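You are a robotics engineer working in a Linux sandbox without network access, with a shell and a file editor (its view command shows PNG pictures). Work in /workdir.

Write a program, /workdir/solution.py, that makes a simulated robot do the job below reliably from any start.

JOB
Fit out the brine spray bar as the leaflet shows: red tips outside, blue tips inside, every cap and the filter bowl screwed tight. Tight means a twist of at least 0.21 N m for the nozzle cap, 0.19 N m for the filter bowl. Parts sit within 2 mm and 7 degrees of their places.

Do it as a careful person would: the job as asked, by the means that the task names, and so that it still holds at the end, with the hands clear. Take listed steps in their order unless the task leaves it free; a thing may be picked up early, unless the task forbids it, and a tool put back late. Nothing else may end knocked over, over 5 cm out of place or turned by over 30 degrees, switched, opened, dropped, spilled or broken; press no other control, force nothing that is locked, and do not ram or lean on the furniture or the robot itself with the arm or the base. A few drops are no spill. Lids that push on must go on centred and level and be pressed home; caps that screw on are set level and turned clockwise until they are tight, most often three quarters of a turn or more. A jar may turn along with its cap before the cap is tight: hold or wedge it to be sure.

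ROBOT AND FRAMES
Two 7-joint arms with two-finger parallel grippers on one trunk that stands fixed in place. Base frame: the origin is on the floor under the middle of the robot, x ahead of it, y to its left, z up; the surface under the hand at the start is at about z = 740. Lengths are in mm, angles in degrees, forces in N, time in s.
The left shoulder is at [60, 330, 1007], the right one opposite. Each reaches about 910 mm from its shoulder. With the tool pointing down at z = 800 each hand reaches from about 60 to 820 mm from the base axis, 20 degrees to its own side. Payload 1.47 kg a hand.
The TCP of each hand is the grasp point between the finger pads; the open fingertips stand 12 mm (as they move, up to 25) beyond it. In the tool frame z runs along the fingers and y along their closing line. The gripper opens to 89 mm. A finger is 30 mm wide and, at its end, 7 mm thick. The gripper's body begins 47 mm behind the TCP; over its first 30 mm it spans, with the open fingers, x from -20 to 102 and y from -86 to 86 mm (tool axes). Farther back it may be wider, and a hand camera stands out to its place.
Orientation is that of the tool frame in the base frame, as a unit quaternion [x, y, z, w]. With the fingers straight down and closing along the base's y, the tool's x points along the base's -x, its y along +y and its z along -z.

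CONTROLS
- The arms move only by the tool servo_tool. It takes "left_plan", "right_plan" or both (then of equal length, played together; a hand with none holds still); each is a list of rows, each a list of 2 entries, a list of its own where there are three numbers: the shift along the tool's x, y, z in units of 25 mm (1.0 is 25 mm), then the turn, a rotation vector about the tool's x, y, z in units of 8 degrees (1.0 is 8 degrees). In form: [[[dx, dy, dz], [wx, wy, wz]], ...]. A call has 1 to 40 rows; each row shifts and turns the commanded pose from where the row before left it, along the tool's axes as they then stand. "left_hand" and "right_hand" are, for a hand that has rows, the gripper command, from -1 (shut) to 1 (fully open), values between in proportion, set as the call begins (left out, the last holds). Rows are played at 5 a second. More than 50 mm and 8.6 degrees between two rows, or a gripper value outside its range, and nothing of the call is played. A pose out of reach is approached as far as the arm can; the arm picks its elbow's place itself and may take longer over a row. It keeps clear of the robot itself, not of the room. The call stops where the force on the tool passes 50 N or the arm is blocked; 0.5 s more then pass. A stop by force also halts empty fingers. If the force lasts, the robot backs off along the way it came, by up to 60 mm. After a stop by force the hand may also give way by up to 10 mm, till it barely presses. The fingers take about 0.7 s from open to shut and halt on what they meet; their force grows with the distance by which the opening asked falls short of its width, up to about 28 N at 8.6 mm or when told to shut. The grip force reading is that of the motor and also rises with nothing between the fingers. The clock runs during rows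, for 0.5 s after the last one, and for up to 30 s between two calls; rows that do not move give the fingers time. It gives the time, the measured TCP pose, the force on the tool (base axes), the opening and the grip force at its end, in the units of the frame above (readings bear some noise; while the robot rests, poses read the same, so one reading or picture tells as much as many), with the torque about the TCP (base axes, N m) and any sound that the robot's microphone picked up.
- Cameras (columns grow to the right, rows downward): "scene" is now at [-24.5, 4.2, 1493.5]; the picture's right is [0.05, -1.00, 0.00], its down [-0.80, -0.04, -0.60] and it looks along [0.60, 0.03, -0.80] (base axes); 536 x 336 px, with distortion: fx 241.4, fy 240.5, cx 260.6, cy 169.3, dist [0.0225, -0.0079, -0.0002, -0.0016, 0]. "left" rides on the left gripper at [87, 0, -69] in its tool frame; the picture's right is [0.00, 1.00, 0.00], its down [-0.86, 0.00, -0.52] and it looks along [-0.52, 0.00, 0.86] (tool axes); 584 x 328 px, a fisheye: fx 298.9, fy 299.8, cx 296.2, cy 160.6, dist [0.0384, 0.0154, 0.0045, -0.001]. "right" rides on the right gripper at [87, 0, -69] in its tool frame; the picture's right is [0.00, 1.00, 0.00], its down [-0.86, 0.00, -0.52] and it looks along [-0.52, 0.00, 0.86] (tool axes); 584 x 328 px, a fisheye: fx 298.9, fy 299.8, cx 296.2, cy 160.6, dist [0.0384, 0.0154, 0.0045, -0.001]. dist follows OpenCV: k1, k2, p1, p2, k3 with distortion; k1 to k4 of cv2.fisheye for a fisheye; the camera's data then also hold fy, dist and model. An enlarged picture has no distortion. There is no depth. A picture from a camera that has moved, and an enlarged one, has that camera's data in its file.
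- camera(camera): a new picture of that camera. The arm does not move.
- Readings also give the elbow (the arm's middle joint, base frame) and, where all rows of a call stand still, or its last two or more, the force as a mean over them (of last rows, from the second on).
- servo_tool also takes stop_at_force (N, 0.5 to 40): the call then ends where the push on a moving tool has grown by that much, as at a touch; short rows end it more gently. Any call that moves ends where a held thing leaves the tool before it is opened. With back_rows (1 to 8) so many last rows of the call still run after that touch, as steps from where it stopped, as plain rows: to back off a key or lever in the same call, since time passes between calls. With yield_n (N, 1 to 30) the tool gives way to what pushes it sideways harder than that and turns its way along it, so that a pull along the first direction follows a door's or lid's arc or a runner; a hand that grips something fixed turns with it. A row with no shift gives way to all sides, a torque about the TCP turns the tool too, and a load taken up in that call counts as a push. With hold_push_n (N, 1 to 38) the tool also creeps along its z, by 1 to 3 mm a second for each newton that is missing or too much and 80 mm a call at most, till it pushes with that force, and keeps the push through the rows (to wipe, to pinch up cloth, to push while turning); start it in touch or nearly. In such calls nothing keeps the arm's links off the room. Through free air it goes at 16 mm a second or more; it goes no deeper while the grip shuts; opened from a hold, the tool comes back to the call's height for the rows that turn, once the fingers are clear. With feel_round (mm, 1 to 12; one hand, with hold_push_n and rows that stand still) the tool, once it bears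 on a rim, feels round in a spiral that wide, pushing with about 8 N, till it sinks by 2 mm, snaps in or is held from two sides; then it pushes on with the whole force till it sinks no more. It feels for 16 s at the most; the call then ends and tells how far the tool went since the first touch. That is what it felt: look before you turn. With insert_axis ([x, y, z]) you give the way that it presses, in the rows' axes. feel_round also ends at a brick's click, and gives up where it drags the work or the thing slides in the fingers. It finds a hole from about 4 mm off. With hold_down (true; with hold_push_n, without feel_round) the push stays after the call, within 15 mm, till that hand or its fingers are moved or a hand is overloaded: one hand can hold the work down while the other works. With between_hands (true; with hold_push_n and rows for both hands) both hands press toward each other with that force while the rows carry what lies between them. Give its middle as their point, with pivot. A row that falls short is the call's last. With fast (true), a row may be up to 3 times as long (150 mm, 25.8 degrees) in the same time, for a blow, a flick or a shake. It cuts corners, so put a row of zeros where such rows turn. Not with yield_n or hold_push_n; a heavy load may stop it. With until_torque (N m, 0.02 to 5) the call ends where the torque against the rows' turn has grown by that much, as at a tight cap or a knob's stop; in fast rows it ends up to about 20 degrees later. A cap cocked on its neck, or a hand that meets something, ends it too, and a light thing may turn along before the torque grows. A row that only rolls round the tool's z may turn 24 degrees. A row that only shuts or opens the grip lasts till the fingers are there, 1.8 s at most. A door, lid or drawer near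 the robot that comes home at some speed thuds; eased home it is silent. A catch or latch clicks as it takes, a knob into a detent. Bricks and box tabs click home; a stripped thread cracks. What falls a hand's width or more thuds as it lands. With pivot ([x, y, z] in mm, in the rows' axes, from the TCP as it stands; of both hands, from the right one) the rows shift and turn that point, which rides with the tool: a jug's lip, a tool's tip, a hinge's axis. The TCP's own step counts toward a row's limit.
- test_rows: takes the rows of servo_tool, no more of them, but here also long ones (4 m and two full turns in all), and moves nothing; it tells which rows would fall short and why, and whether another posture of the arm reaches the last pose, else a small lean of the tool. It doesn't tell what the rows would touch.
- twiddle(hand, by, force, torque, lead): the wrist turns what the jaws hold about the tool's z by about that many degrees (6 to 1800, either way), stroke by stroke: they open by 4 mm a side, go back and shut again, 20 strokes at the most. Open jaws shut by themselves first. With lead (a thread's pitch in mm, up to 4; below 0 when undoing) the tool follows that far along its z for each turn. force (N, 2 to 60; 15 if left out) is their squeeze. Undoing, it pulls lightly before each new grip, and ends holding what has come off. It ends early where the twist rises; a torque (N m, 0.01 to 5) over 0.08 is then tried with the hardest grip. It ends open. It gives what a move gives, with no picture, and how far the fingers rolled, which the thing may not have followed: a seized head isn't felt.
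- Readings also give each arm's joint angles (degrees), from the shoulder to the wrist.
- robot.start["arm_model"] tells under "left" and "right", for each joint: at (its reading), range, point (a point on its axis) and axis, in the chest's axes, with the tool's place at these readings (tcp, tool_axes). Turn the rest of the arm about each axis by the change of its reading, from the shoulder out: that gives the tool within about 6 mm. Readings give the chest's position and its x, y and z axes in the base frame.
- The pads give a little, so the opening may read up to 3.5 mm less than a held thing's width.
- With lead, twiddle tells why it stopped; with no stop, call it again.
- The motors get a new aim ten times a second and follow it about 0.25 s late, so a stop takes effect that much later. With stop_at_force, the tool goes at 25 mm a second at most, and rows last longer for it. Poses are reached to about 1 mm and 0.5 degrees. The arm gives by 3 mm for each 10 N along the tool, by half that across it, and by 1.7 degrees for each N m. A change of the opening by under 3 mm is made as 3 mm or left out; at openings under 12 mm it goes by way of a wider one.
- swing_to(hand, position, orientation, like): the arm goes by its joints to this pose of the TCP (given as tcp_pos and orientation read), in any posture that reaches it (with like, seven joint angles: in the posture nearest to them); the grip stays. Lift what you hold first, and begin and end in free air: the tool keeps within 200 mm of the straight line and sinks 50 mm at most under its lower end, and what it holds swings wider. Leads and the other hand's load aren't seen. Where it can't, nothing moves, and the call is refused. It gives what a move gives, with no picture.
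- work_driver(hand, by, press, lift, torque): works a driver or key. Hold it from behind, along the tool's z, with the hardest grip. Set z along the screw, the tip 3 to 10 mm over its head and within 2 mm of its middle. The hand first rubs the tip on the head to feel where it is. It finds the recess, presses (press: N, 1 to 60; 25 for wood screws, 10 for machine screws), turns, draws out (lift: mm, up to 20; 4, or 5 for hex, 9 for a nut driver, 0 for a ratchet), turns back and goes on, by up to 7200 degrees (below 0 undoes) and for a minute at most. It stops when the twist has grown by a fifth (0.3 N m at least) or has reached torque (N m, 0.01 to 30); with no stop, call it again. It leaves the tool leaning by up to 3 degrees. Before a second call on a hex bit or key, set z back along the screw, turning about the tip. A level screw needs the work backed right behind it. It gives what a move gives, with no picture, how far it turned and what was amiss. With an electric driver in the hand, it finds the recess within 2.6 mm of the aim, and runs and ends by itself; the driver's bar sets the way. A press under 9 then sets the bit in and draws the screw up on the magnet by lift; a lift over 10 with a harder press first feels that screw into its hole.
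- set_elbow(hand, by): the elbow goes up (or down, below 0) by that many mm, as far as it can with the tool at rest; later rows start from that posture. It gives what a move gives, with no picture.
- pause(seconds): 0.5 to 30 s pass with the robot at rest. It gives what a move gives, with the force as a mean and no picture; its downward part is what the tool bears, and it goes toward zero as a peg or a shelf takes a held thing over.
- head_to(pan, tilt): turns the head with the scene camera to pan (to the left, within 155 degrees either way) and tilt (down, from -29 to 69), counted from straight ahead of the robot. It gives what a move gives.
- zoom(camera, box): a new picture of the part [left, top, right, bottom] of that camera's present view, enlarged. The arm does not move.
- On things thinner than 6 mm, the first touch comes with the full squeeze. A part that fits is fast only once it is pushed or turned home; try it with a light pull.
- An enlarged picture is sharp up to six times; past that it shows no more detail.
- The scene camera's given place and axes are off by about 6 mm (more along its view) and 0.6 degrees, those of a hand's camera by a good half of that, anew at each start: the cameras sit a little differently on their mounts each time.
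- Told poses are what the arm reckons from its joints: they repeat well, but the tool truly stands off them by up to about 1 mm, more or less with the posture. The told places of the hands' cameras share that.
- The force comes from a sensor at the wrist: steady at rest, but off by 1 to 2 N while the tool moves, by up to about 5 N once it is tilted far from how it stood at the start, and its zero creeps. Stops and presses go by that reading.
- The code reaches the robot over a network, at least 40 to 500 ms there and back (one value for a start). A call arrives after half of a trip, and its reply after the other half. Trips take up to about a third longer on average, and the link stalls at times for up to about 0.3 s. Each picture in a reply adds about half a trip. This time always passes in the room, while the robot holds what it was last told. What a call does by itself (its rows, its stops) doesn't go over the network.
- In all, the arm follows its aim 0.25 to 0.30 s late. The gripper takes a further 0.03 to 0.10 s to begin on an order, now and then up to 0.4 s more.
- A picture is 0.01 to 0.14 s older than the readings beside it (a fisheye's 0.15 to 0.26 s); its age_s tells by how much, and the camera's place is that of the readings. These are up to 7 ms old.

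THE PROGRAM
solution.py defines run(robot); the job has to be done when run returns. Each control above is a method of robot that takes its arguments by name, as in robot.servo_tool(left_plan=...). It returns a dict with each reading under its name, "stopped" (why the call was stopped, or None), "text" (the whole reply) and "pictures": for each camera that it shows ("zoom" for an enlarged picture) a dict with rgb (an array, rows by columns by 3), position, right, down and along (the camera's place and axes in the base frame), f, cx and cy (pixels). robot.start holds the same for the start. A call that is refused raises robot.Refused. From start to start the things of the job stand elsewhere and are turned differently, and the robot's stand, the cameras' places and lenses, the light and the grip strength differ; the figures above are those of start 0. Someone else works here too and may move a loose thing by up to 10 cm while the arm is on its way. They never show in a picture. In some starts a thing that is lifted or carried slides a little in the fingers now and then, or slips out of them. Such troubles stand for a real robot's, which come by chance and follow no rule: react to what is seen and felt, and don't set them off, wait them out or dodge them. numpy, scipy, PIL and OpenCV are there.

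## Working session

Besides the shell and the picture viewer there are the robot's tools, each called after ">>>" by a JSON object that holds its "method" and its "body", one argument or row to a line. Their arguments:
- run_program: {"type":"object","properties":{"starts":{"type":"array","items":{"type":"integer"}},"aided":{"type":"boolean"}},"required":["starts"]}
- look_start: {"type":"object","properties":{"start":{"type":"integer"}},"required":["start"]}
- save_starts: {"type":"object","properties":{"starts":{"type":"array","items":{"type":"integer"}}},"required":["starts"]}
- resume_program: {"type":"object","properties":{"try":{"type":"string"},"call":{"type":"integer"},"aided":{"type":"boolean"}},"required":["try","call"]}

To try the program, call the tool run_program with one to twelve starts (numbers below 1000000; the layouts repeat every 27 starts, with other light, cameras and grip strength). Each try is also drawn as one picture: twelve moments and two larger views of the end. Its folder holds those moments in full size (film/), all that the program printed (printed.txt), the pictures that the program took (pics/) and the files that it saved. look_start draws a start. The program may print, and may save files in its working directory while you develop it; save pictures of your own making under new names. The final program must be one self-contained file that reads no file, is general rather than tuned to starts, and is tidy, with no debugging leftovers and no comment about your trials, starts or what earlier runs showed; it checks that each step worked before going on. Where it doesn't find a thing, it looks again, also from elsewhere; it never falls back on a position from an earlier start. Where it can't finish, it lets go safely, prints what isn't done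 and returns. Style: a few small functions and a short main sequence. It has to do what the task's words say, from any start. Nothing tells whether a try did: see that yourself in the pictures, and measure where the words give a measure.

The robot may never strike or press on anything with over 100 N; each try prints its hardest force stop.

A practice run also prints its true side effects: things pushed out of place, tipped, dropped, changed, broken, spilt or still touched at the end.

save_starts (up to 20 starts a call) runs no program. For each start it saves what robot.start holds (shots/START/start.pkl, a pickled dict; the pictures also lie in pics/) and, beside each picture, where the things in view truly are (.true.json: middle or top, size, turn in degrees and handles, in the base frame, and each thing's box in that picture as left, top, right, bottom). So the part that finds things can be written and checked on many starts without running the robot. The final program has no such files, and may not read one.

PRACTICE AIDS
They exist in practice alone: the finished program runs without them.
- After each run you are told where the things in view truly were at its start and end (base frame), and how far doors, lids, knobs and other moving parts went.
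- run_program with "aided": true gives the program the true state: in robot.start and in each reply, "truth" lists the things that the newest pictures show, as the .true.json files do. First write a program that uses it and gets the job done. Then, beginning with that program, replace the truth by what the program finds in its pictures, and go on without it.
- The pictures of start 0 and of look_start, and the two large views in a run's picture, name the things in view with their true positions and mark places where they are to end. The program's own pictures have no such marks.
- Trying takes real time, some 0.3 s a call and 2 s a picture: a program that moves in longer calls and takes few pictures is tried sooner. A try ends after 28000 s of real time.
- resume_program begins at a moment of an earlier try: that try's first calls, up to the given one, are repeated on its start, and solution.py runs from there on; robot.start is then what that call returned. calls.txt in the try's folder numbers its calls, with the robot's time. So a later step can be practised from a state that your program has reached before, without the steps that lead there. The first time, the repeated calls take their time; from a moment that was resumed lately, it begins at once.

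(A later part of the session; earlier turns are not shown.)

```bash
cd /workdir && cat dev/s2_vision.py
```

```text
# ---------------------------------------------------------------- seeing

# Each colour is a set of bounds (p, q, least, softness) on p * log(R/G) + q * log(B/G), with the table at zero,
# and a mix of R, G and B that rises toward it.
COLOURS = {
    'red': ([(1, 0, 0.5, 0.2), (0, 1, -0.27, 0.08)], (1, -1, 0)),
    'blue': ([(-1, 1, 0.6, 0.2), (0, 1, 0.2, 0.1)], (-1, 0, 1)),
    'green': ([(-1, 0, 0.25, 0.12), (0, -1, -0.1, 0.08)], (-1, 1, 0)),
    'yellow': ([(-1, -1, 0.18, 0.1), (1, 0, 0.03, 0.06)], (0.5, 0.5, -1)),
    'wood': ([(1, 0, 0.16, 0.04), (0, -1, 0.05, 0.04), (1, 1, -0.2, 0.06)], None),
    'grey': ([(1, 1, 0.1, 0.05), (1, -1, -0.16, 0.05), (-1, 1, -0.2, 0.05)], (1.2, -1.9, 1.2)),
    'table': ([(1, 1, -0.16, 0.05), (-1, -1, -0.1, 0.05), (1, -1, -0.12, 0.05), (-1, 1, -0.13, 0.05)], None),
}


class View:
    """An enlarged picture. The mount holds the camera's shift and turn from its told place, in its own axes."""

    def __init__(self, picture, mount, hidden=()):
        self.rgb = picture['rgb'].astype(np.float32)
        self.f, self.centre = picture['f'], np.array([picture['cx'], picture['cy']])
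        self.told = np.array(picture['position']), np.array([picture[k] for k in ('right', 'down', 'along')]).T
        self.mount, self.hidden = mount, hidden
        logs = np.log(cv2.GaussianBlur(self.rgb, (0, 0), 0.8) + 6)
        a, b, value = logs[..., 0] - logs[..., 1], logs[..., 2] - logs[..., 1], logs.max(2)
        table = (a + b < -0.16) & (a + b > -0.5) & (abs(a - b) < 0.2) & (value > 4.1)
        usual = (-0.11, -0.14, 5.0)
        tint = [np.median(c[table]) for c in (a, b, value)] if table.mean() > 0.05 else usual
        self.a, self.b, self.value = a - tint[0], b - tint[1], value - tint[2]
        self.balanced = self.rgb * np.exp(-np.array([tint[0], 0, tint[1]]) - tint[2]).astype(np.float32)

    def frame(self):
        position, axes = self.told
        return position + axes @ self.mount[:3], axes @ spun(self.mount[3:])

    def project(self, points):
        position, axes = self.frame()
        local = (points - position) @ axes
        return self.centre + self.f * local[..., :2] / np.maximum(local[..., 2:], 5)

    def ground(self, pixel, z):
        position, axes = self.frame()
        ray = axes @ np.append((pixel - self.centre) / self.f, 1)
        return position + ray * (z - position[2]) / ray[2]

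    def scale(self, point):
        """Pixels to a millimetre at a point."""
        position, axes = self.frame()
        return self.f / max((point - position) @ axes[:, 2], 5)

    def fill(self, image, points, value, corner=0):
        pixels = np.clip(self.project(points) - corner, -6e4, 6e4)
        pixels += 0.5 * unit(pixels.mean(0) - pixels + 1e-9)
        cv2.fillConvexPoly(image, cv2.convexHull((pixels * 16).astype(np.int32)), value, shift=4)

    def cover(self, solids, margin=0):
        """The pixels that convex solids take up."""
        image = np.zeros(self.value.shape, np.uint8)
        for points in solids:
            self.fill(image, points, 1)
        return cv2.dilate(image, np.ones((2 * margin + 1,) * 2, np.uint8)) > 0

    def evidence(self, colour):
        """For each pixel, from 1 (has the colour) by 0 (can't tell) to -1."""
        lit = np.clip((self.value + 1.0) / 0.3, 0, 1)
        if colour == 'shade':
            image = np.minimum(self.value, -0.7)
        elif colour == 'dim':
            image = np.clip((-0.35 - self.value) / 0.15, -1, 1)
        elif colour == 'black':
            image = np.clip(np.minimum(-0.5 - self.value, 2 * (self.a + self.b + 0.05)) / 0.15, -1, 1)
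        else:
            bounds = [(p * self.a + q * self.b - least) / soft for p, q, least, soft in COLOURS[colour][0]]
            image = np.clip(np.min(bounds, 0), -1, 1)
            image = image * np.where((image > 0) & (colour not in ('grey', 'table')), self.value > -2, lit)
        return np.where(self.cover(self.hidden), 0, image).astype(np.float32)

    def strength(self, colour):
        """A picture whose steepest rise lies on the edge of things of that colour."""
        return -self.value if colour == 'shade' else self.balanced @ np.array(COLOURS[colour][1], np.float32)


def sample(image, pixels):
    pixels = pixels.astype(np.float32)
    return cv2.remap(image, pixels[..., 0], pixels[..., 1], cv2.INTER_LINEAR)


def locate(views, marks, middle, span, step, yaws):
    """Finds where marks (x, y, z over the table, colour, weight) suit the pictures best: origin, yaw, score."""
    extent = max(np.hypot(mark[0], mark[1]) for mark in marks)
    inner, outer = int(span / step), int((span + extent) / step) + 2
    steps = np.arange(-outer, outer + 1) * step
    grid = np.stack(np.meshgrid(steps, steps, [0.0], indexing='ij'), -1)[:, :, 0] + raised(middle, TABLE)
    maps = {}
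    for z, colour in {mark[2:4] for mark in marks}:
        layers = np.array([sample(view.evidence(colour), view.project(grid + UP * z)) for view in views])
        maps[z, colour] = cv2.blur(layers.sum(0) / np.maximum((layers != 0).sum(0), 1).astype(np.float32), (3, 3))
    best, size = (None, 0, -np.inf), 2 * inner + 1
    for yaw in yaws:
        offsets = np.rint(np.array([mark[:2] for mark in marks]) @ spun(yaw * UP)[:2, :2].T / step).astype(int)
        total = np.zeros((size, size), np.float32)
        for (i, j), mark in zip(offsets + outer - inner, marks):
            total += mark[4] * maps[mark[2:4]][i:i + size, j:j + size]
        i, j = np.unravel_index(total.argmax(), total.shape)
        if total[i, j] > best[2]:
            best = grid[i + outer - inner, j + outer - inner], yaw, total[i, j]
    return best[0], best[1], best[2] / sum(abs(mark[4]) for mark in marks)


BAR_MARKS = ([(x, y, 60, 'black', 1) for x, y in ((0, 0), (14, 0), (-14, 0), (0, 14), (0, -14))]
             + [(x, y, z, 'black', 1) for x in NOZZLES for y, z in ((0, 76), (-9, 48), (9, 48))]
             + [(x, y, 48, 'green', 1) for x in CLAMPS for y in (-10, 0, 10)]
             + [(x, 0, 44, 'green', -1) for x in (135, 295)] + [(x, 0, 44, 'table', -1) for x in (135, 295)]
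             + [(x, y, 0, 'table', 0.5) for x in (0, 135, 295, 400) for y in (-75, 95)])
BLOCK_MARKS = [(x * (90 + d * end), y * (22 + d * (not end)), 18, 'wood', -np.sign(d))
               for d in (-12, -3, 3, 12) for side in (-1, 1)
               for x, y, end in [(x, side, False) for x in (-0.95, -0.5, 0, 0.5, 0.95)]
               + [(side, y, True) for y in (-0.6, 0, 0.6)]]
LEAFLET_MARKS = ([(x, y, 0, 'table', w) for x in range(-200, 201, 50) for y, w in ((-20, 1), (-5, 1))]
                 + [(x, z / 2, z, 'grey', 1) for x in range(-200, 201, 50) for z in (6, 20)]
                 + [(side * x, z / 2, z, 'grey', w) for side in (-1, 1) for z in (10, 30, 50)
                    for x, w in ((190, 1), (204, 1), (216, -1), (230, -1))])


def place_fixture(views, boxes, marks, middle, span, yaws):
    """A coarse search, then a fine one; None if the thing isn't there."""
    origin, yaw, _ = locate(views, marks, middle, span, 5, yaws)
    origin, yaw, score = locate(views, marks, origin, 20, 1.5, yaw + np.arange(-3, 3.1, 0.5))
    return Fixture(boxes, origin, yaw) if score > 0.55 else None


def paint(view, part, corner=0, shape=None):
    """The part's surfaces as the view would show them."""
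    image = np.zeros(shape or view.value.shape, np.uint8)
    sight = view.frame()[0] - part.at(0)
    eye, kind = sight @ part.axis, part.kind
    for r0, h0, r1, h1, surface in sorted(kind.pieces, key=lambda p: -abs(eye - (p[1] + p[3]) / 2)):
        view.fill(image, np.vstack([part.ring(r0, h0), part.ring(r1, h1)]), surface, corner)
    if eye > kind.length or (kind is CAP and unit(sight) @ part.axis < -0.75):
        view.fill(image, part.ring(kind.disc[0], kind.length), kind.disc[1], corner)
    elif eye < 0 and kind is SCREEN:
        view.fill(image, part.ring(kind.disc[0], 0), kind.disc[1], corner)
    return image


def window(image, corner, shape):
    """A part of a picture, with zeros beyond its edge."""
    return cv2.warpAffine(image, np.float32([[1, 0, -corner[0]], [0, 1, -corner[1]]]), shape[::-1],
                          flags=cv2.INTER_NEAREST)


def slide(view, part, colour, grey, span):
    """Shifts a part on its level to where it explains the evidence best; its score is the area explained."""
    pixels = view.project(part.hull())
    corner = np.floor(pixels.min(0)).astype(int)
    shape = tuple(np.ceil(pixels.max(0) - corner + 1).astype(int)[::-1])
    pad, surfaces = int(span * view.scale(part.middle)), paint(view, part, corner, shape)
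    around = (shape[0] + 2 * pad, shape[1] + 2 * pad)
    total = sum(cv2.matchTemplate(window(image, corner - pad, around), weights.astype(np.float32), cv2.TM_CCORR)
                for image, weights in ((colour, (surfaces == COLOURED) - 0.5 * (surfaces > COLOURED)),
                                       (grey, 0.5 * (surfaces == GREY))))
    _, score, _, place = cv2.minMaxLoc(total)
    middle = view.ground(view.project(part.middle) + place - pad, part.middle[2])
    return replace(part, middle=middle, score=score)


def outline(view, part):
    """Points on the edge of a part's coloured surfaces, with their outward normals in the picture."""
    kind, sight = part.kind, view.frame()[0] - part.middle
    rings = {p[i:i + 2] for p in kind.pieces for i in (0, 2)} | {(kind.disc[0], kind.length)}
    points = [part.ring(r, h) for r, h in rings]
    tangents = [np.cross(part.axis, ring - part.middle) for ring in points]
    toward = sight - part.axis * (sight @ part.axis)
    distance = np.linalg.norm(toward) + 1e-6
    for r0, h0, r1, h1, _ in kind.pieces:
        cosine = (r0 + (r1 - r0) / (h1 - h0) * (sight @ part.axis + kind.length / 2 - h0)) / distance
        for side in (-1, 1) if abs(cosine) < 1 else ():
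            spoke = (cosine * toward + side * np.sqrt(1 - cosine ** 2) * np.cross(part.axis, toward)) / distance
            ends = part.at(h0) + r0 * spoke, part.at(h1) + r1 * spoke
            points.append(np.linspace(*ends, int((h1 - h0) / kind.radius * 6) + 3)[1:-1])
            tangents.append(np.tile(ends[1] - ends[0], (len(points[-1]), 1)))
    points = np.vstack(points)
    pixels = view.project(points)
    normals = unit(view.project(points + 0.1 * unit(np.vstack(tangents))) - pixels + 1e-9) @ [[0, 1], [-1, 0]]
    surfaces = paint(view, part)
    sides = [np.clip(np.rint(pixels + side * 2 * normals).astype(int), 0, np.array(surfaces.shape[::-1]) - 1)
             for side in (-1, 1)]
    back, front = [surfaces[p[:, 1], p[:, 0]] for p in sides]
    keep = ((back == COLOURED) != (front == COLOURED)) & (back != HOLLOW) & (front != HOLLOW)
    return points[keep], (normals * np.where(back == COLOURED, 1, -1)[:, None])[keep]


def find_edges(view, colour, points, normals, span):
    """Looks along the normals for where the colour falls off: points, normals and pixels of the edges found."""
    if len(points) == 0:
        return points, normals, normals
    pixels, reach = view.project(points), max(span * view.scale(points[0]), 3.5)
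    steps = np.arange(-reach - 3, reach + 3, 0.25)
    lines = pixels[:, None] + steps[:, None] * normals[:, None]
    image, sideways = view.strength(colour), (normals @ [[0, 1], [-1, 0]])[:, None]
    profile = np.mean([sample(image, lines + k * sideways) for k in (-2, -1, 0, 1, 2)], 0)
    fall = -4 * gaussian_filter1d(profile, 4, axis=1, order=1, mode='nearest')
    index = (fall * np.exp(-0.5 * (steps / reach) ** 2)).argmax(1)
    found = pixels + steps[index, None] * normals
    inside = ((lines[:, [0, -1]] > 2) & (lines[:, [0, -1]] < np.array(image.shape[::-1]) - 3)).all((1, 2))
    good = inside & (abs(steps[index]) < reach) & (fall[np.arange(len(fall)), index] > 0.012)
    return points[good], normals[good], found[good]


def refine(view, part, give, sway, axes=np.eye(3), spans=(3, 1.5, 0.8, 0.5), lowest=0):
    """Fits a part's outline to the picture. Along the axes it may move by about give and turn by about sway.

    What lies below lowest is hidden. The score is the share of the outline that lies on an edge.
    """
    state, fitted, share = np.zeros(6), part, 0.0
    prior = np.diag(1 / np.array([*give, *sway], float) ** 2)
    for span in spans:
        wanted, normals = outline(view, fitted)
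        shown = wanted[:, 2] > lowest
        points, normals, pixels = find_edges(view, part.kind.colour, wanted[shown], normals[shown], span)
        if len(points) < 8:
            return replace(fitted, score=0.0)
        scale, now = view.scale(fitted.middle), view.project(points)
        errors = ((pixels - now) * normals).sum(1) / scale
        by_shift = np.stack([((view.project(points + 0.1 * a) - now) * normals).sum(1) for a in axes.T], 1) * 10 / scale
        slopes = np.hstack([by_shift, np.radians(np.cross((points - fitted.middle) @ axes, by_shift))])
        noise, change = max(0.15, 0.7 / scale), np.zeros(6)
        for tolerance in np.geomspace(max(span, noise), max(span / 5, noise), 6):
            weights = 0.2 / noise ** 2 / (1 + ((errors - slopes @ change) / tolerance) ** 2) ** 2
            change = np.linalg.solve(slopes.T * weights @ slopes + prior, slopes.T @ (weights * errors) - prior @ state)
        state += change
        share = (abs(errors - slopes @ change) < 2.5 * noise).sum() / shown.sum()
        fitted = replace(part, middle=part.middle + axes @ state[:3], axis=spun(axes @ state[3:]) @ part.axis)
    return replace(fitted, score=share)


def surroundings(view, part):
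    """Masks of a part's coloured surfaces and of a band round the part."""
    surfaces, scale = paint(view, part), view.scale(part.middle)
    distance = cv2.distanceTransform((surfaces == 0).astype(np.uint8), cv2.DIST_L2, 3) - 1 - scale
    return surfaces == COLOURED, (distance > 0) & (distance < (3 + part.kind.radius / 3) * scale)


def likeness(view, part, colour):
    """Up to 1: how well a part's surfaces have its colour, and their surroundings don't."""
    inside, band = surroundings(view, part)
    return (colour[inside] > 0).sum() / (inside.sum() + 1) - (colour[band] > 0).sum() / (band.sum() + 1)


def recognise(view, kinds, pixel, colour, grey):
    """The part, at rest on the table, that explains a patch of colour best. In doubt it stands upright."""
    guesses = []
    for kind in kinds:
        poses = rest_poses(kind, view.ground(pixel, TABLE + kind.length / 2))
        first = [slide(view, part, colour, grey, kind.length * 0.6) for part in poses]
        best = first[:2] + sorted(first[2:], key=lambda part: -part.score)[:4]
        guesses += [slide(view, part, colour, grey, 4) for part in best]
    doubt = 0.02 + 0.3 / view.scale(guesses[0].middle) ** 2
    best = max(guesses, key=lambda part: part.score + abs(part.score) * doubt * (part.tilt < 1 and part.kind is not BOWL))
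    return refine(view, best, (3, 3, 0.1), (0.2, 0.2, 10))


def detect(view, solids):
    """The parts that lie on the table in a view. Solids are known things that may hide them or mimic them."""
    known, table, parts = view.cover([*solids, *view.hidden], 1), view.evidence('table') > 0, []
    grey = np.maximum(view.evidence('grey'), view.evidence('dim')) * ~known
    for name in dict.fromkeys(kind.colour for kind in KINDS):
        colour, strength = view.evidence(name), view.strength(name)
        fresh = (colour > 0.3) & ~known
        for _ in range(25):
            _, labels, stats, middles = cv2.connectedComponentsWithStats(fresh.astype(np.uint8))
            if len(stats) < 2:
                break
            index = stats[1:, cv2.CC_STAT_AREA].argmax() + 1
            patch, scale = labels == index, view.scale(view.ground(middles[index], TABLE))
            border = (cv2.dilate(patch.astype(np.uint8), np.ones((15, 15))) > 0) & ~patch & ~known
            fits = (600 if name == 'grey' else 25) < patch.sum() / scale ** 2 < 9000
            if fits and 0.4 < scale < 9 and table[border].sum() > 0.25 * border.sum():
                level = 5 * strength / np.percentile(strength[patch], 90) - 1.8
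                keen = colour if name == 'grey' else np.clip(np.minimum(colour, level), -1, 1).astype(np.float32)
                keen = np.where(known, np.maximum(keen * (name not in ('green', 'grey')), -0.05), keen)
                part = recognise(view, [kind for kind in KINDS if kind.colour == name], middles[index], keen, grey)
                band, spot = surroundings(view, part)[1] & ~known, view.cover([part.hull()], int(scale + 1))
                part.score = likeness(view, part, colour)
                if part.score > 0.4 and table[band].sum() > 0.6 * band.sum() and (spot & patch).any():
                    parts.append(part)
                    colour[spot], patch = 0, spot
            fresh &= ~patch
    return parts


def find_landmark(view, mark):
    """A bore or a standing part, within 15 mm of where it is thought to be."""
    if mark.kind is BORE:
        steps = np.arange(-120, 121) * 0.2
        grid = np.stack(np.meshgrid(steps, steps, [0.0]), -1)[:, :, 0]
        beyond = np.linalg.norm(grid[74:-74, 74:-74], axis=2) - BORE.radius
        ring = beyond * np.exp(-0.5 * (beyond / 0.3) ** 2)
        ring -= abs(ring) * ring.sum() / abs(ring).sum()
        image = sample(view.evidence('shade'), view.project(mark.middle + grid))
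        column, row = cv2.minMaxLoc(cv2.matchTemplate(image, ring.astype(np.float32), cv2.TM_CCORR))[3]
        mark = replace(mark, middle=mark.middle + grid[row + 46, column + 46])
    else:
        mark = slide(view, mark, view.evidence(mark.kind.colour), view.evidence('grey'), 15)
    return refine(view, mark, (2, 2, 2), (0.1, 0.1, 0.1), spans=(1, 0.6, 0.5))


def adjust(mount, sightings, count):
    """Sets a camera's mount so that its sightings (view, number, landmark) agree. Gives the landmarks' places."""
    edges = []
    for view, number, mark, z in sightings:
        points, normals, pixels = find_edges(view, mark.kind.colour, *outline(view, mark), 0.5)
        edges.append((view, number, points - mark.middle + UP * z, normals / view.scale(mark.middle), pixels))
    starts = [np.mean([s[2].middle[:2] for s in sightings if s[1] == number], 0) for number in range(count)]

    def misfit(values):
        mount[:], places = values[:6], values[6:].reshape(-1, 2)
        errors = [((view.project(points + raised(places[number], 0)) - pixels) * normals).sum(1)
                  for view, number, points, normals, pixels in edges]
        return np.append(0.2 * np.arcsinh(np.concatenate(errors) / 0.2), mount / np.repeat([3, 0.25], 3))

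    result = least_squares(misfit, np.append(mount, starts))
    if np.median(abs(misfit(result.x))) > 0.3:
        raise Trouble('the views of a hand camera do not agree')
    return result.x[6:].reshape(-1, 2)
```

```bash
cd /workdir && cat dev/s3_hand.py dev/s4_plan.py
```

```text
# ---------------------------------------------------------------- the hands
# A pose is x, y, z, yaw, roll and lean. Without roll and lean the fingers point down; lean raises the camera.

HIGH = TABLE + 310   # the height at which a hand is over everything on the table
OPEN = 89.0


def tool_axes(pose):
    return Rotation.from_euler('ZXY', pose[3:] + [0, 0, 180], degrees=True).as_matrix()


def shifted(pose, shift):
    return np.append(pose[:3] + shift, pose[3:])


def fingertip(width):
    """How far the fingertips stand beyond the TCP."""
    return np.sqrt(55 ** 2 - (width / 2 - 9) ** 2) - 29.9


def hand_boxes(width):
    """The fingers, the gripper's body, the camera and the wrist, in the tool's axes."""
    tip, inner = fingertip(width), width / 2
    finger = (15.5, 7, 22, 0), (15.5, 14, 38, 20), (19, 22, 55, 36), (19, 38, 75, 50)
    return ([(-x, x, side * inner, side * (inner + y), tip - top, tip - bottom)
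             for x, y, top, bottom in finger for side in (-1, 1)]
            + [(-21, 21, -45, 45, -75, -47), (-40, 40, -52, 52, -160, -72), (-57, 104, -25, 25, -115, -73),
               (70, 104, -20, 20, -90, -47), (-45, 45, -45, 45, -290, -160)])


@lru_cache(maxsize=None)
def hand_points(width):
    """Points on the hand's surface, dense at the fingers."""
    clouds = []
    for number, box in enumerate(hand_boxes(width)):
        gap = 5 if number < 4 else 12 if number < 8 else 22
        lines = [np.linspace(a, b, int(abs(b - a) / gap) + 2) for a, b in zip(box[::2], box[1::2])]
        grid = np.stack(np.meshgrid(*lines), -1).reshape(-1, 3)
        clouds.append(grid[((grid == box[::2]) | (grid == box[1::2])).any(1)])
    return np.vstack(clouds)


def rows_along(poses):
    frames = [tool_axes(pose) for pose in poses]
    return [[((b - a)[:3] @ frame / 25).tolist(),
             (Rotation.from_matrix(frame.T @ after).as_rotvec(degrees=True) / 8).tolist()]
            for a, b, frame, after in zip(poses, poses[1:], frames, frames[1:])]


class Hand:
    def __init__(self, robot, side):
        start = robot.start
        self.robot, self.side, self.sign = robot, side, 1 if side == 'left' else -1
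        self.shoulder = start['chest position'] + start['arm_model'][side]['point'][0] @ np.array(start['chest axes'])
        self.mount, self.held, self.seats, self.parked = np.zeros(6), None, {}, False
        self.read(start)
        camera, axes = start['pictures'][side], tool_axes(self.pose)
        self.eye = (camera['position'] - self.pose[:3]) @ axes
        self.eye_axes = np.array([camera[name] for name in ('right', 'down', 'along')]) @ axes
        self.f, self.centre = camera['f'], np.array([camera['cx'], camera['cy']])
        self.size = np.array(camera['rgb'].shape[1::-1])

    def read(self, reply, aim=None):
        """Takes in the readings. The commanded pose is kept, since the arm stops a little short of it."""
        position = np.array(reply[self.side + '_tcp_pos'])
        angles = Rotation.from_quat(reply[self.side + '_orientation']).as_euler('ZXY', degrees=True) - [0, 0, 180]
        by_wrist = bearing(position - self.shoulder) + 180 + self.sign * reply[self.side + '_joint angles'][6]
        near = np.array([by_wrist, 0, 0]) if aim is None else aim[3:]
        self.pose = np.append(position, near + wrapped(angles - near))
        play = np.repeat([0.6, 0.3], 3)
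        self.aim = self.pose if aim is None else np.clip(aim, self.pose - play, self.pose + play)
        self.width, self.twist = reply[self.side + '_width'], reply[self.side + '_torque'][2]

    def azimuth(self, point):
        return bearing(point[:3] - self.shoulder)

    def yaws(self, point):
        """The yaws that the wrist can take over a point."""
        return self.azimuth(point) + np.arange(20, 341, 10)

    def strain(self, pose):
        """Zero within easy reach, growing toward the arm's limits and infinite beyond them."""
        x, y, z = (pose[:3] - self.shoulder) @ tool_axes(pose) - [0, 0, 247]
        stretch, roll = np.hypot(np.hypot(x, y) - 76, z), abs(np.degrees(np.arctan2(y, x)))
        if not 130 < stretch < 646 or roll > 161:
            return np.inf
        return max(stretch - 605, 230 - stretch, 0) / 15 + max(roll - 130, 0) / 30

    def route(self, poses, step=45.0, turn=7.5):
        """Poses in even steps through the given ones, on arcs round the shoulder."""
        way = [poses[0]]
        for a, b in zip(poses, poses[1:]):
            angles = self.azimuth(a), self.azimuth(b)
            radii = apart(a[:3], self.shoulder), apart(b[:3], self.shoulder)
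            length = np.linalg.norm([np.radians(angles[1] - angles[0]) * max(radii), radii[1] - radii[0], (b - a)[2]])
            count = int(max(length / step, np.linalg.norm((b - a)[3:]) / turn)) + 1
            steps = np.linspace([*angles[:1], *radii[:1], *a[2:]], [*angles[1:], *radii[1:], *b[2:]], count + 1)
            way += [np.append((self.shoulder + heading(s[0]) * s[1])[:2], s[2:]) for s in steps[1:]]
        return way

    def can_follow(self, poses):
        rows = rows_along(self.route([self.aim, *poses], 200, 40))[:40]
        try:
            return 'hand would fall short' not in self.robot.test_rows(**{self.side + '_plan': rows})['text']
        except self.robot.Refused:
            return False

    def move(self, *poses, step=45.0, turn=7.5, rest=2, **options):
        """Goes through poses. Tells whether it was stopped."""
        way = self.route([self.aim, *poses], step, turn)
        rows = rows_along(way + [way[-1]] * rest)
        for first in range(0, len(rows), 40):
            reply = self.robot.servo_tool(**{self.side + '_plan': rows[first:first + 40]}, **options)
            if reply['stopped']:
                break
        self.read(reply, way[-1])
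        self.parked = False
        if self.held and self.width < 2 * min(piece[0] for piece in self.held.kind.pieces) - 4:
            name, self.held = self.held.kind.name, None
            raise Trouble(f'the {name} slipped out of the fingers')
        return bool(reply['stopped'])

    def go(self, *poses):
        """Goes through free air."""
        if self.move(*poses) or np.linalg.norm((self.pose - poses[-1])[:3]) > 5:
            raise Trouble(f'the {self.side} hand did not get to where it was sent')

    def feel(self, pose, step=5.0):
        """Goes gently toward a pose. Tells whether it touched something."""
        return self.move(pose, step=step, rest=0, stop_at_force=4 if step > 2 else 3)

    def grip(self, width):
        self.move(**{self.side + '_hand': 2 * min(width / OPEN, 1) - 1})

    def settle(self, pose):
        """Goes to a pose exactly: what is left of the way is too short to be driven, so it steps aside and back."""
        self.move(pose)
        for side in (1, -1) * 3:
            off = abs(self.pose - pose)[:2] > 0.25
            if not off.any():
                break
            aside = shifted(pose, np.append(off * 2.0 * side, 0))
            self.move(aside, aside, pose, rest=3)

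    def carried(self, pose):
        """The held part as it stands with the hand at a pose."""
        return self.held.moved(tool_axes(pose), pose[:3])

    def hold(self, part):
        axes = tool_axes(self.pose)
        self.held = part.moved(axes.T, -self.pose[:3] @ axes)

    def look(self, point=None, radius=None):
        """An enlarged picture of a radius round a point, or else a wide one."""
        axes, middle, half = tool_axes(self.pose), self.centre, 210
        if point is not None:
            x, y, z = self.eye_axes @ ((point - self.pose[:3]) @ axes - self.eye)
            middle = middle + self.f * np.arctan2(np.hypot(x, y), z) * unit(np.array([x, y]) + 1e-9)
            half = np.clip(self.f * np.arctan(radius / np.linalg.norm([x, y, z])), 50, 160)
            middle = np.clip(middle, half, self.size - half)
        box = np.clip([middle - half, middle + half], 0, self.size).astype(int).ravel().tolist()
        picture = self.robot.zoom(camera=self.side, box=box)['pictures']['zoom']
        return View(picture, self.mount, corners(hand_boxes(self.width)[:9]) @ axes.T + self.pose[:3])


# ---------------------------------------------------------------- what is where

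def columns_of(things):
    return np.array([column for thing in things for column in thing.columns()]).reshape(-1, 7)


def gaps(columns, points):
    """The distance of each point from each column."""
    x, y, yaw, length, width, radius, top = columns.T
    dx, dy, (cos, sin, _) = points[:, :1] - x, points[:, 1:2] - y, heading(yaw).T
    level = np.hypot(np.maximum(abs(dx * cos + dy * sin) - length, 0), np.maximum(abs(dy * cos - dx * sin) - width, 0))
    return np.hypot(np.maximum(level - radius, 0), np.maximum(points[:, 2:] - top, 0))


def clearance(columns, points, enough=12.0):
    """The least distance of points from columns, as far as it is below enough."""
    nearby = columns[gaps(columns, raised(points.mean(0), TABLE)[None])[0] < apart(points, points.mean(0)).max() + enough]
    points = points[points[:, 2] < nearby[:, 6].max(initial=0) + enough]
    return gaps(nearby, points).min(initial=enough)


class Bench:
    """The hands, and what is known of the things on the table."""

    def __init__(self, robot):
        self.robot, self.ahead = robot, robot.start['head pan, tilt'][0]
        self.hands = [Hand(robot, 'left'), Hand(robot, 'right')]
        self.bar = self.block = self.leaflet = None
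        self.loose, self.fitted, self.views, self.surveys = [], [], [], 0

    def fixtures(self):
        return [thing for thing in (self.bar, self.block, self.leaflet) if thing]

    def columns(self, without=None):
        return columns_of(thing for thing in self.fixtures() + self.fitted + self.loose if thing is not without)

    def solids(self):
        held = [hand.carried(hand.pose) for hand in self.hands if hand.held]
        return ([box for thing in self.fixtures() for box in thing.world(corners(thing.boxes))]
                + [part.hull() for part in self.fitted + held])

    def seat(self, hand, place):
        """The point on the table under a place on the bar, as this hand reckons it."""
        nearest = min(hand.seats, key=lambda x: abs(x - place), default=None)
        if nearest is None:
            return self.bar.world([place, 0, 0])
        return hand.seats[nearest] + heading(self.bar.yaw) * (place - nearest)

    def notice(self, view):
        """Brings the list of loose parts up to date with a view."""
        solids = self.solids()
        blind, table = view.cover([*solids, *view.hidden]), view.evidence('table')
        self.loose = [part for part in self.loose if not (
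            shown(view, part, blind) > 0.6 and table[(paint(view, part) > 0) & ~blind].mean() > 0.3)]
        for part in detect(view, solids):
            same = [old for old in self.loose if gaps(columns_of([old]), raised(part.middle, TABLE)[None]).min() < 4]
            if shown(view, part, blind) > (0.8 if same else 0.3):
                self.loose = [old for old in self.loose if old not in same] + [part]

    def way(self, hand, start, end):
        """Up, across and down: the lowest way between two poses that is clear of things."""
        points, columns = hand_points(round(hand.width)), self.columns()
        points = np.vstack([points, hand.held.hull()]) if hand.held else points
        front = -160 * heading(self.leaflet.yaw + 90) if self.leaflet else np.zeros(3)
        for height, detour in [*product((115, 150), (False, True)), (285, False)] if self.leaflet else [(285, False)]:
            ends = [shifted(pose, UP * max(TABLE + height - pose[2] - (points @ tool_axes(pose)[2]).min(), 0))
                    for pose in (start, end)]
            poses = [ends[0], *[shifted(pose, front) for pose in ends if detour], ends[1]]
            if all(clearance(columns, points @ tool_axes(pose).T + pose[:3]) > 10
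                   for pose in hand.route(poses, 20, 10)[1:-1]):
                break
        return poses

    def travel(self, hand, pose):
        """Takes a hand to high over a pose, with the other one out of its way."""
        for other in self.hands:
            if other is not hand and not other.parked:
                self.park(other)
        first, *others = self.way(hand, hand.aim, pose)
        if first[2] > hand.aim[2] + 1:
            hand.go(first)
        hand.go(*others)

    def park(self, hand):
        azimuth = self.ahead + 55 * hand.sign
        place = raised(hand.shoulder + 330 * heading(azimuth), HIGH)
        yaw = azimuth + np.clip(hand.aim[3] - hand.azimuth(hand.aim), 60, 300)
        first, *others = self.way(hand, hand.aim, np.append(place, [yaw, 0, 0]))
        hand.move(first)
        hand.go(*others)
        hand.parked = True

    def free_spots(self):
        """Points on the table with room all round, the roomiest first."""
        spots = self.bar.world([(x, y, 0) for x in range(-200, 521, 20) for y in range(-240, 101, 20)])
        around = spots[:, None] + 55 * heading(np.arange(0, 360, 45))
        table = np.max([sample(view.evidence('table'), view.project(around)) for view in self.views], 0)
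        columns = self.columns()
        room = (gaps(columns, spots) - 0.3 * (columns[:, 6] - TABLE).clip(0, 100)).min(1) * (table.min(1) > 0)
        return [(spots[i], room[i]) for i in np.argsort(-room) if room[i] > 22]


def shown(view, part, blind):
    """The share of a part that a view can show."""
    return sample((~blind).astype(np.float32), view.project(part.hull())[None]).mean()


# ---------------------------------------------------------------- choosing a grasp

@dataclass
class Grasp:
    hand: Hand
    part: Part
    pose: np.ndarray
    widths: tuple   # open and shut
    held: Part      # the part in the tool's axes


@dataclass(eq=False)
class Goal:
    """Where a hand takes a part: to a place on the bar, or else to a spot on the table, at a tilt."""
    spot: np.ndarray
    place: int = None
    tilt: float = 0.0


def cheapest_first(options, judge):
    """Options are pairs of a cost and a choice; judge gives a further cost and a result. Yields by the sum."""
    heap = []
    for number, (cost, choice) in enumerate(sorted(options, key=lambda option: option[0]) + [(np.inf, None)]):
        while heap and heap[0][0] <= cost:
            total, _, result = heapq.heappop(heap)
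            yield total, result
        if cost < np.inf:
            further, result = judge(choice)
            if further < np.inf:
                heapq.heappush(heap, (cost + further, number, result))


def crowding(columns, pose, widths):
    """Zero for a hand with room, growing as it nears things, and infinite where it would touch them or the table."""
    points = np.vstack([hand_points(width) for width in widths]) @ tool_axes(pose).T + pose[:3]
    if points[:, 2].min() < TABLE + 0.9:
        return np.inf
    room = clearance(columns, points)
    return 14 / room - 14 / 12 if room > 1 else np.inf


def grasp_at(hand, part, yaw, lean, hold, offset, gap):
    """The grasp with a height of the part at an offset from the pads' middle, and a gap on either side."""
    widths = round(2 * part.kind.radius + 2 * gap), round(part.kind.width(hold[0]))
    pose = np.array([0, 0, 0, yaw, 0, lean], float)
    axes = tool_axes(pose)
    pose[:3] = part.at(hold[0]) - axes @ [offset, 0, fingertip(widths[1]) - hold[1]]
    return Grasp(hand, part, pose, widths, part.moved(axes.T, -pose[:3] @ axes))


def grasp_options(hand, part):
    """Ways to take a part, as a cost, a yaw, and the other arguments of grasp_at."""
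    kind, yaws = part.kind, hand.yaws(part.middle)
    if part.tilt < 30:
        holds, leans = kind.holds, (0, 12, -12, 22, -22, 30, -30)
    elif part.tilt > 150:
        holds, leans = [(min(h, kind.length - h), depth) for h, depth in kind.holds], (0, 56, 62, -28, -34)
    else:
        holds, leans = [kind.side_hold], (0, 20, -20, 52, 56, 60, 64, -30, -35, -40)
        yaws = yaws[0] + (bearing(part.axis) - yaws[0]) % 180 + np.array([0, 180])
    for yaw, lean, hold, offset, gap in product(yaws, leans, holds, (0, 6, -6, 9, -9, 12, -12), (6, 2.5)):
        cost = abs(lean) / 12 * (part.tilt < 30) + (offset / 7) ** 2 + holds.index(hold) + 1.5 * (gap < 6)
        yield cost + abs(yaw - hand.aim[3]) / 300 + 0.5 * hand.parked, yaw, (lean, hold, offset, gap)


def goal_options(bench, hand, kind, place):
    """Where a hand may take a part, each with its cost: its place, or a spot from which it is easier to fit."""
    def strain(hand, point):
        return hand.strain(np.array([*point[:2], TABLE + 110, hand.azimuth(point) + 180, 0, 0]))

    seat = bench.seat(hand, place or 0)
    fitter = min(bench.hands, key=lambda hand: strain(hand, seat))
    if place is not None and hand.seats:
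        yield 0, Goal(seat, place)
    spots = sorted(((strain(hand, spot) + strain(fitter, spot) + 150 / room + apart(spot, seat) / 400, tuple(spot))
                    for spot, room in bench.free_spots()))
    for rank, (_, spot) in enumerate(spots[:9:4]):
        for cost, tilt in {(8, 0), (8 + kind.rights / 10, kind.rights), (20, 90 - kind.lying[1])}:
            yield cost + rank, Goal(np.array(spot), None, tilt)


def setting(hand, held, widths, goal, columns):
    """The cost of the best pose that has a held part at a goal, and that pose."""
    x, y, z = held.axis
    lean = wrapped(np.degrees(np.arctan2(-x, z)) - 180)
    angles = np.degrees(np.arcsin(y)) * (goal.tilt < 45), lean - np.copysign(goal.tilt, lean)
    if abs(angles[1]) > (66 if goal.place is None else 38) or goal.tilt > abs(lean) + 30:
        return np.inf, None
    part = held.moved(tool_axes(np.array([0, 0, 0, 0, *angles])), 0)
    base = raised(part.middle, part.hull()[:, 2].min()) if goal.place is None else part.at(-part.kind.seat)
    poses = [np.array([*goal.spot - spun(yaw * UP) @ base, yaw, *angles]) for yaw in hand.yaws(goal.spot)[::2]]
    options = [(hand.strain(shifted(pose, 35 * UP)) + abs(pose[3] - hand.aim[3]) / 300, pose) for pose in poses]
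    return next(cheapest_first(options, lambda pose: (crowding(columns, pose, widths), pose)), (np.inf, None))


def choose_grasp(bench, part, place):
    """The best grasp and goal for getting a part to its place, or out of the way if that is None."""
    columns, settings = bench.columns(without=part), {}

    def judge(choice):
        hand, yaw, style, goal = choice
        if settings.get((style, goal), (0,))[0] == np.inf:
            return np.inf, None
        grasp = grasp_at(hand, part, yaw, *style)
        cost = hand.strain(shifted(grasp.pose, 110 * UP))
        if cost < np.inf:
            if (style, goal) not in settings:
                settings[style, goal] = setting(hand, grasp.held, grasp.widths, goal, columns)
            cost += settings[style, goal][0]
        if cost < np.inf:
            sight = np.linspace(part.middle + UP * 5, grasp.pose[:3] + tool_axes(grasp.pose) @ hand.eye, 20)[2:]
            cost += crowding(columns, grasp.pose, grasp.widths) + 3 * (clearance(columns, sight) < 2)
        return cost, (grasp, goal, settings.get((style, goal), (0, None))[1])

    options = [(cost + further, (hand, yaw, style, goal)) for hand in bench.hands if hand.mount.any()
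               for (cost, yaw, style), (further, goal)
               in product(grasp_options(hand, part), goal_options(bench, hand, part.kind, place))]
    for _, (_, (grasp, goal, end)) in zip(range(25), cheapest_first(options, judge)):
        hand = grasp.hand
        if hand.can_follow([*bench.way(hand, hand.aim, grasp.pose), grasp.pose, *bench.way(hand, grasp.pose, end), end]):
            return grasp, goal
    raise NoGrasp(f'no way was found to take the {part.kind.name}')
```

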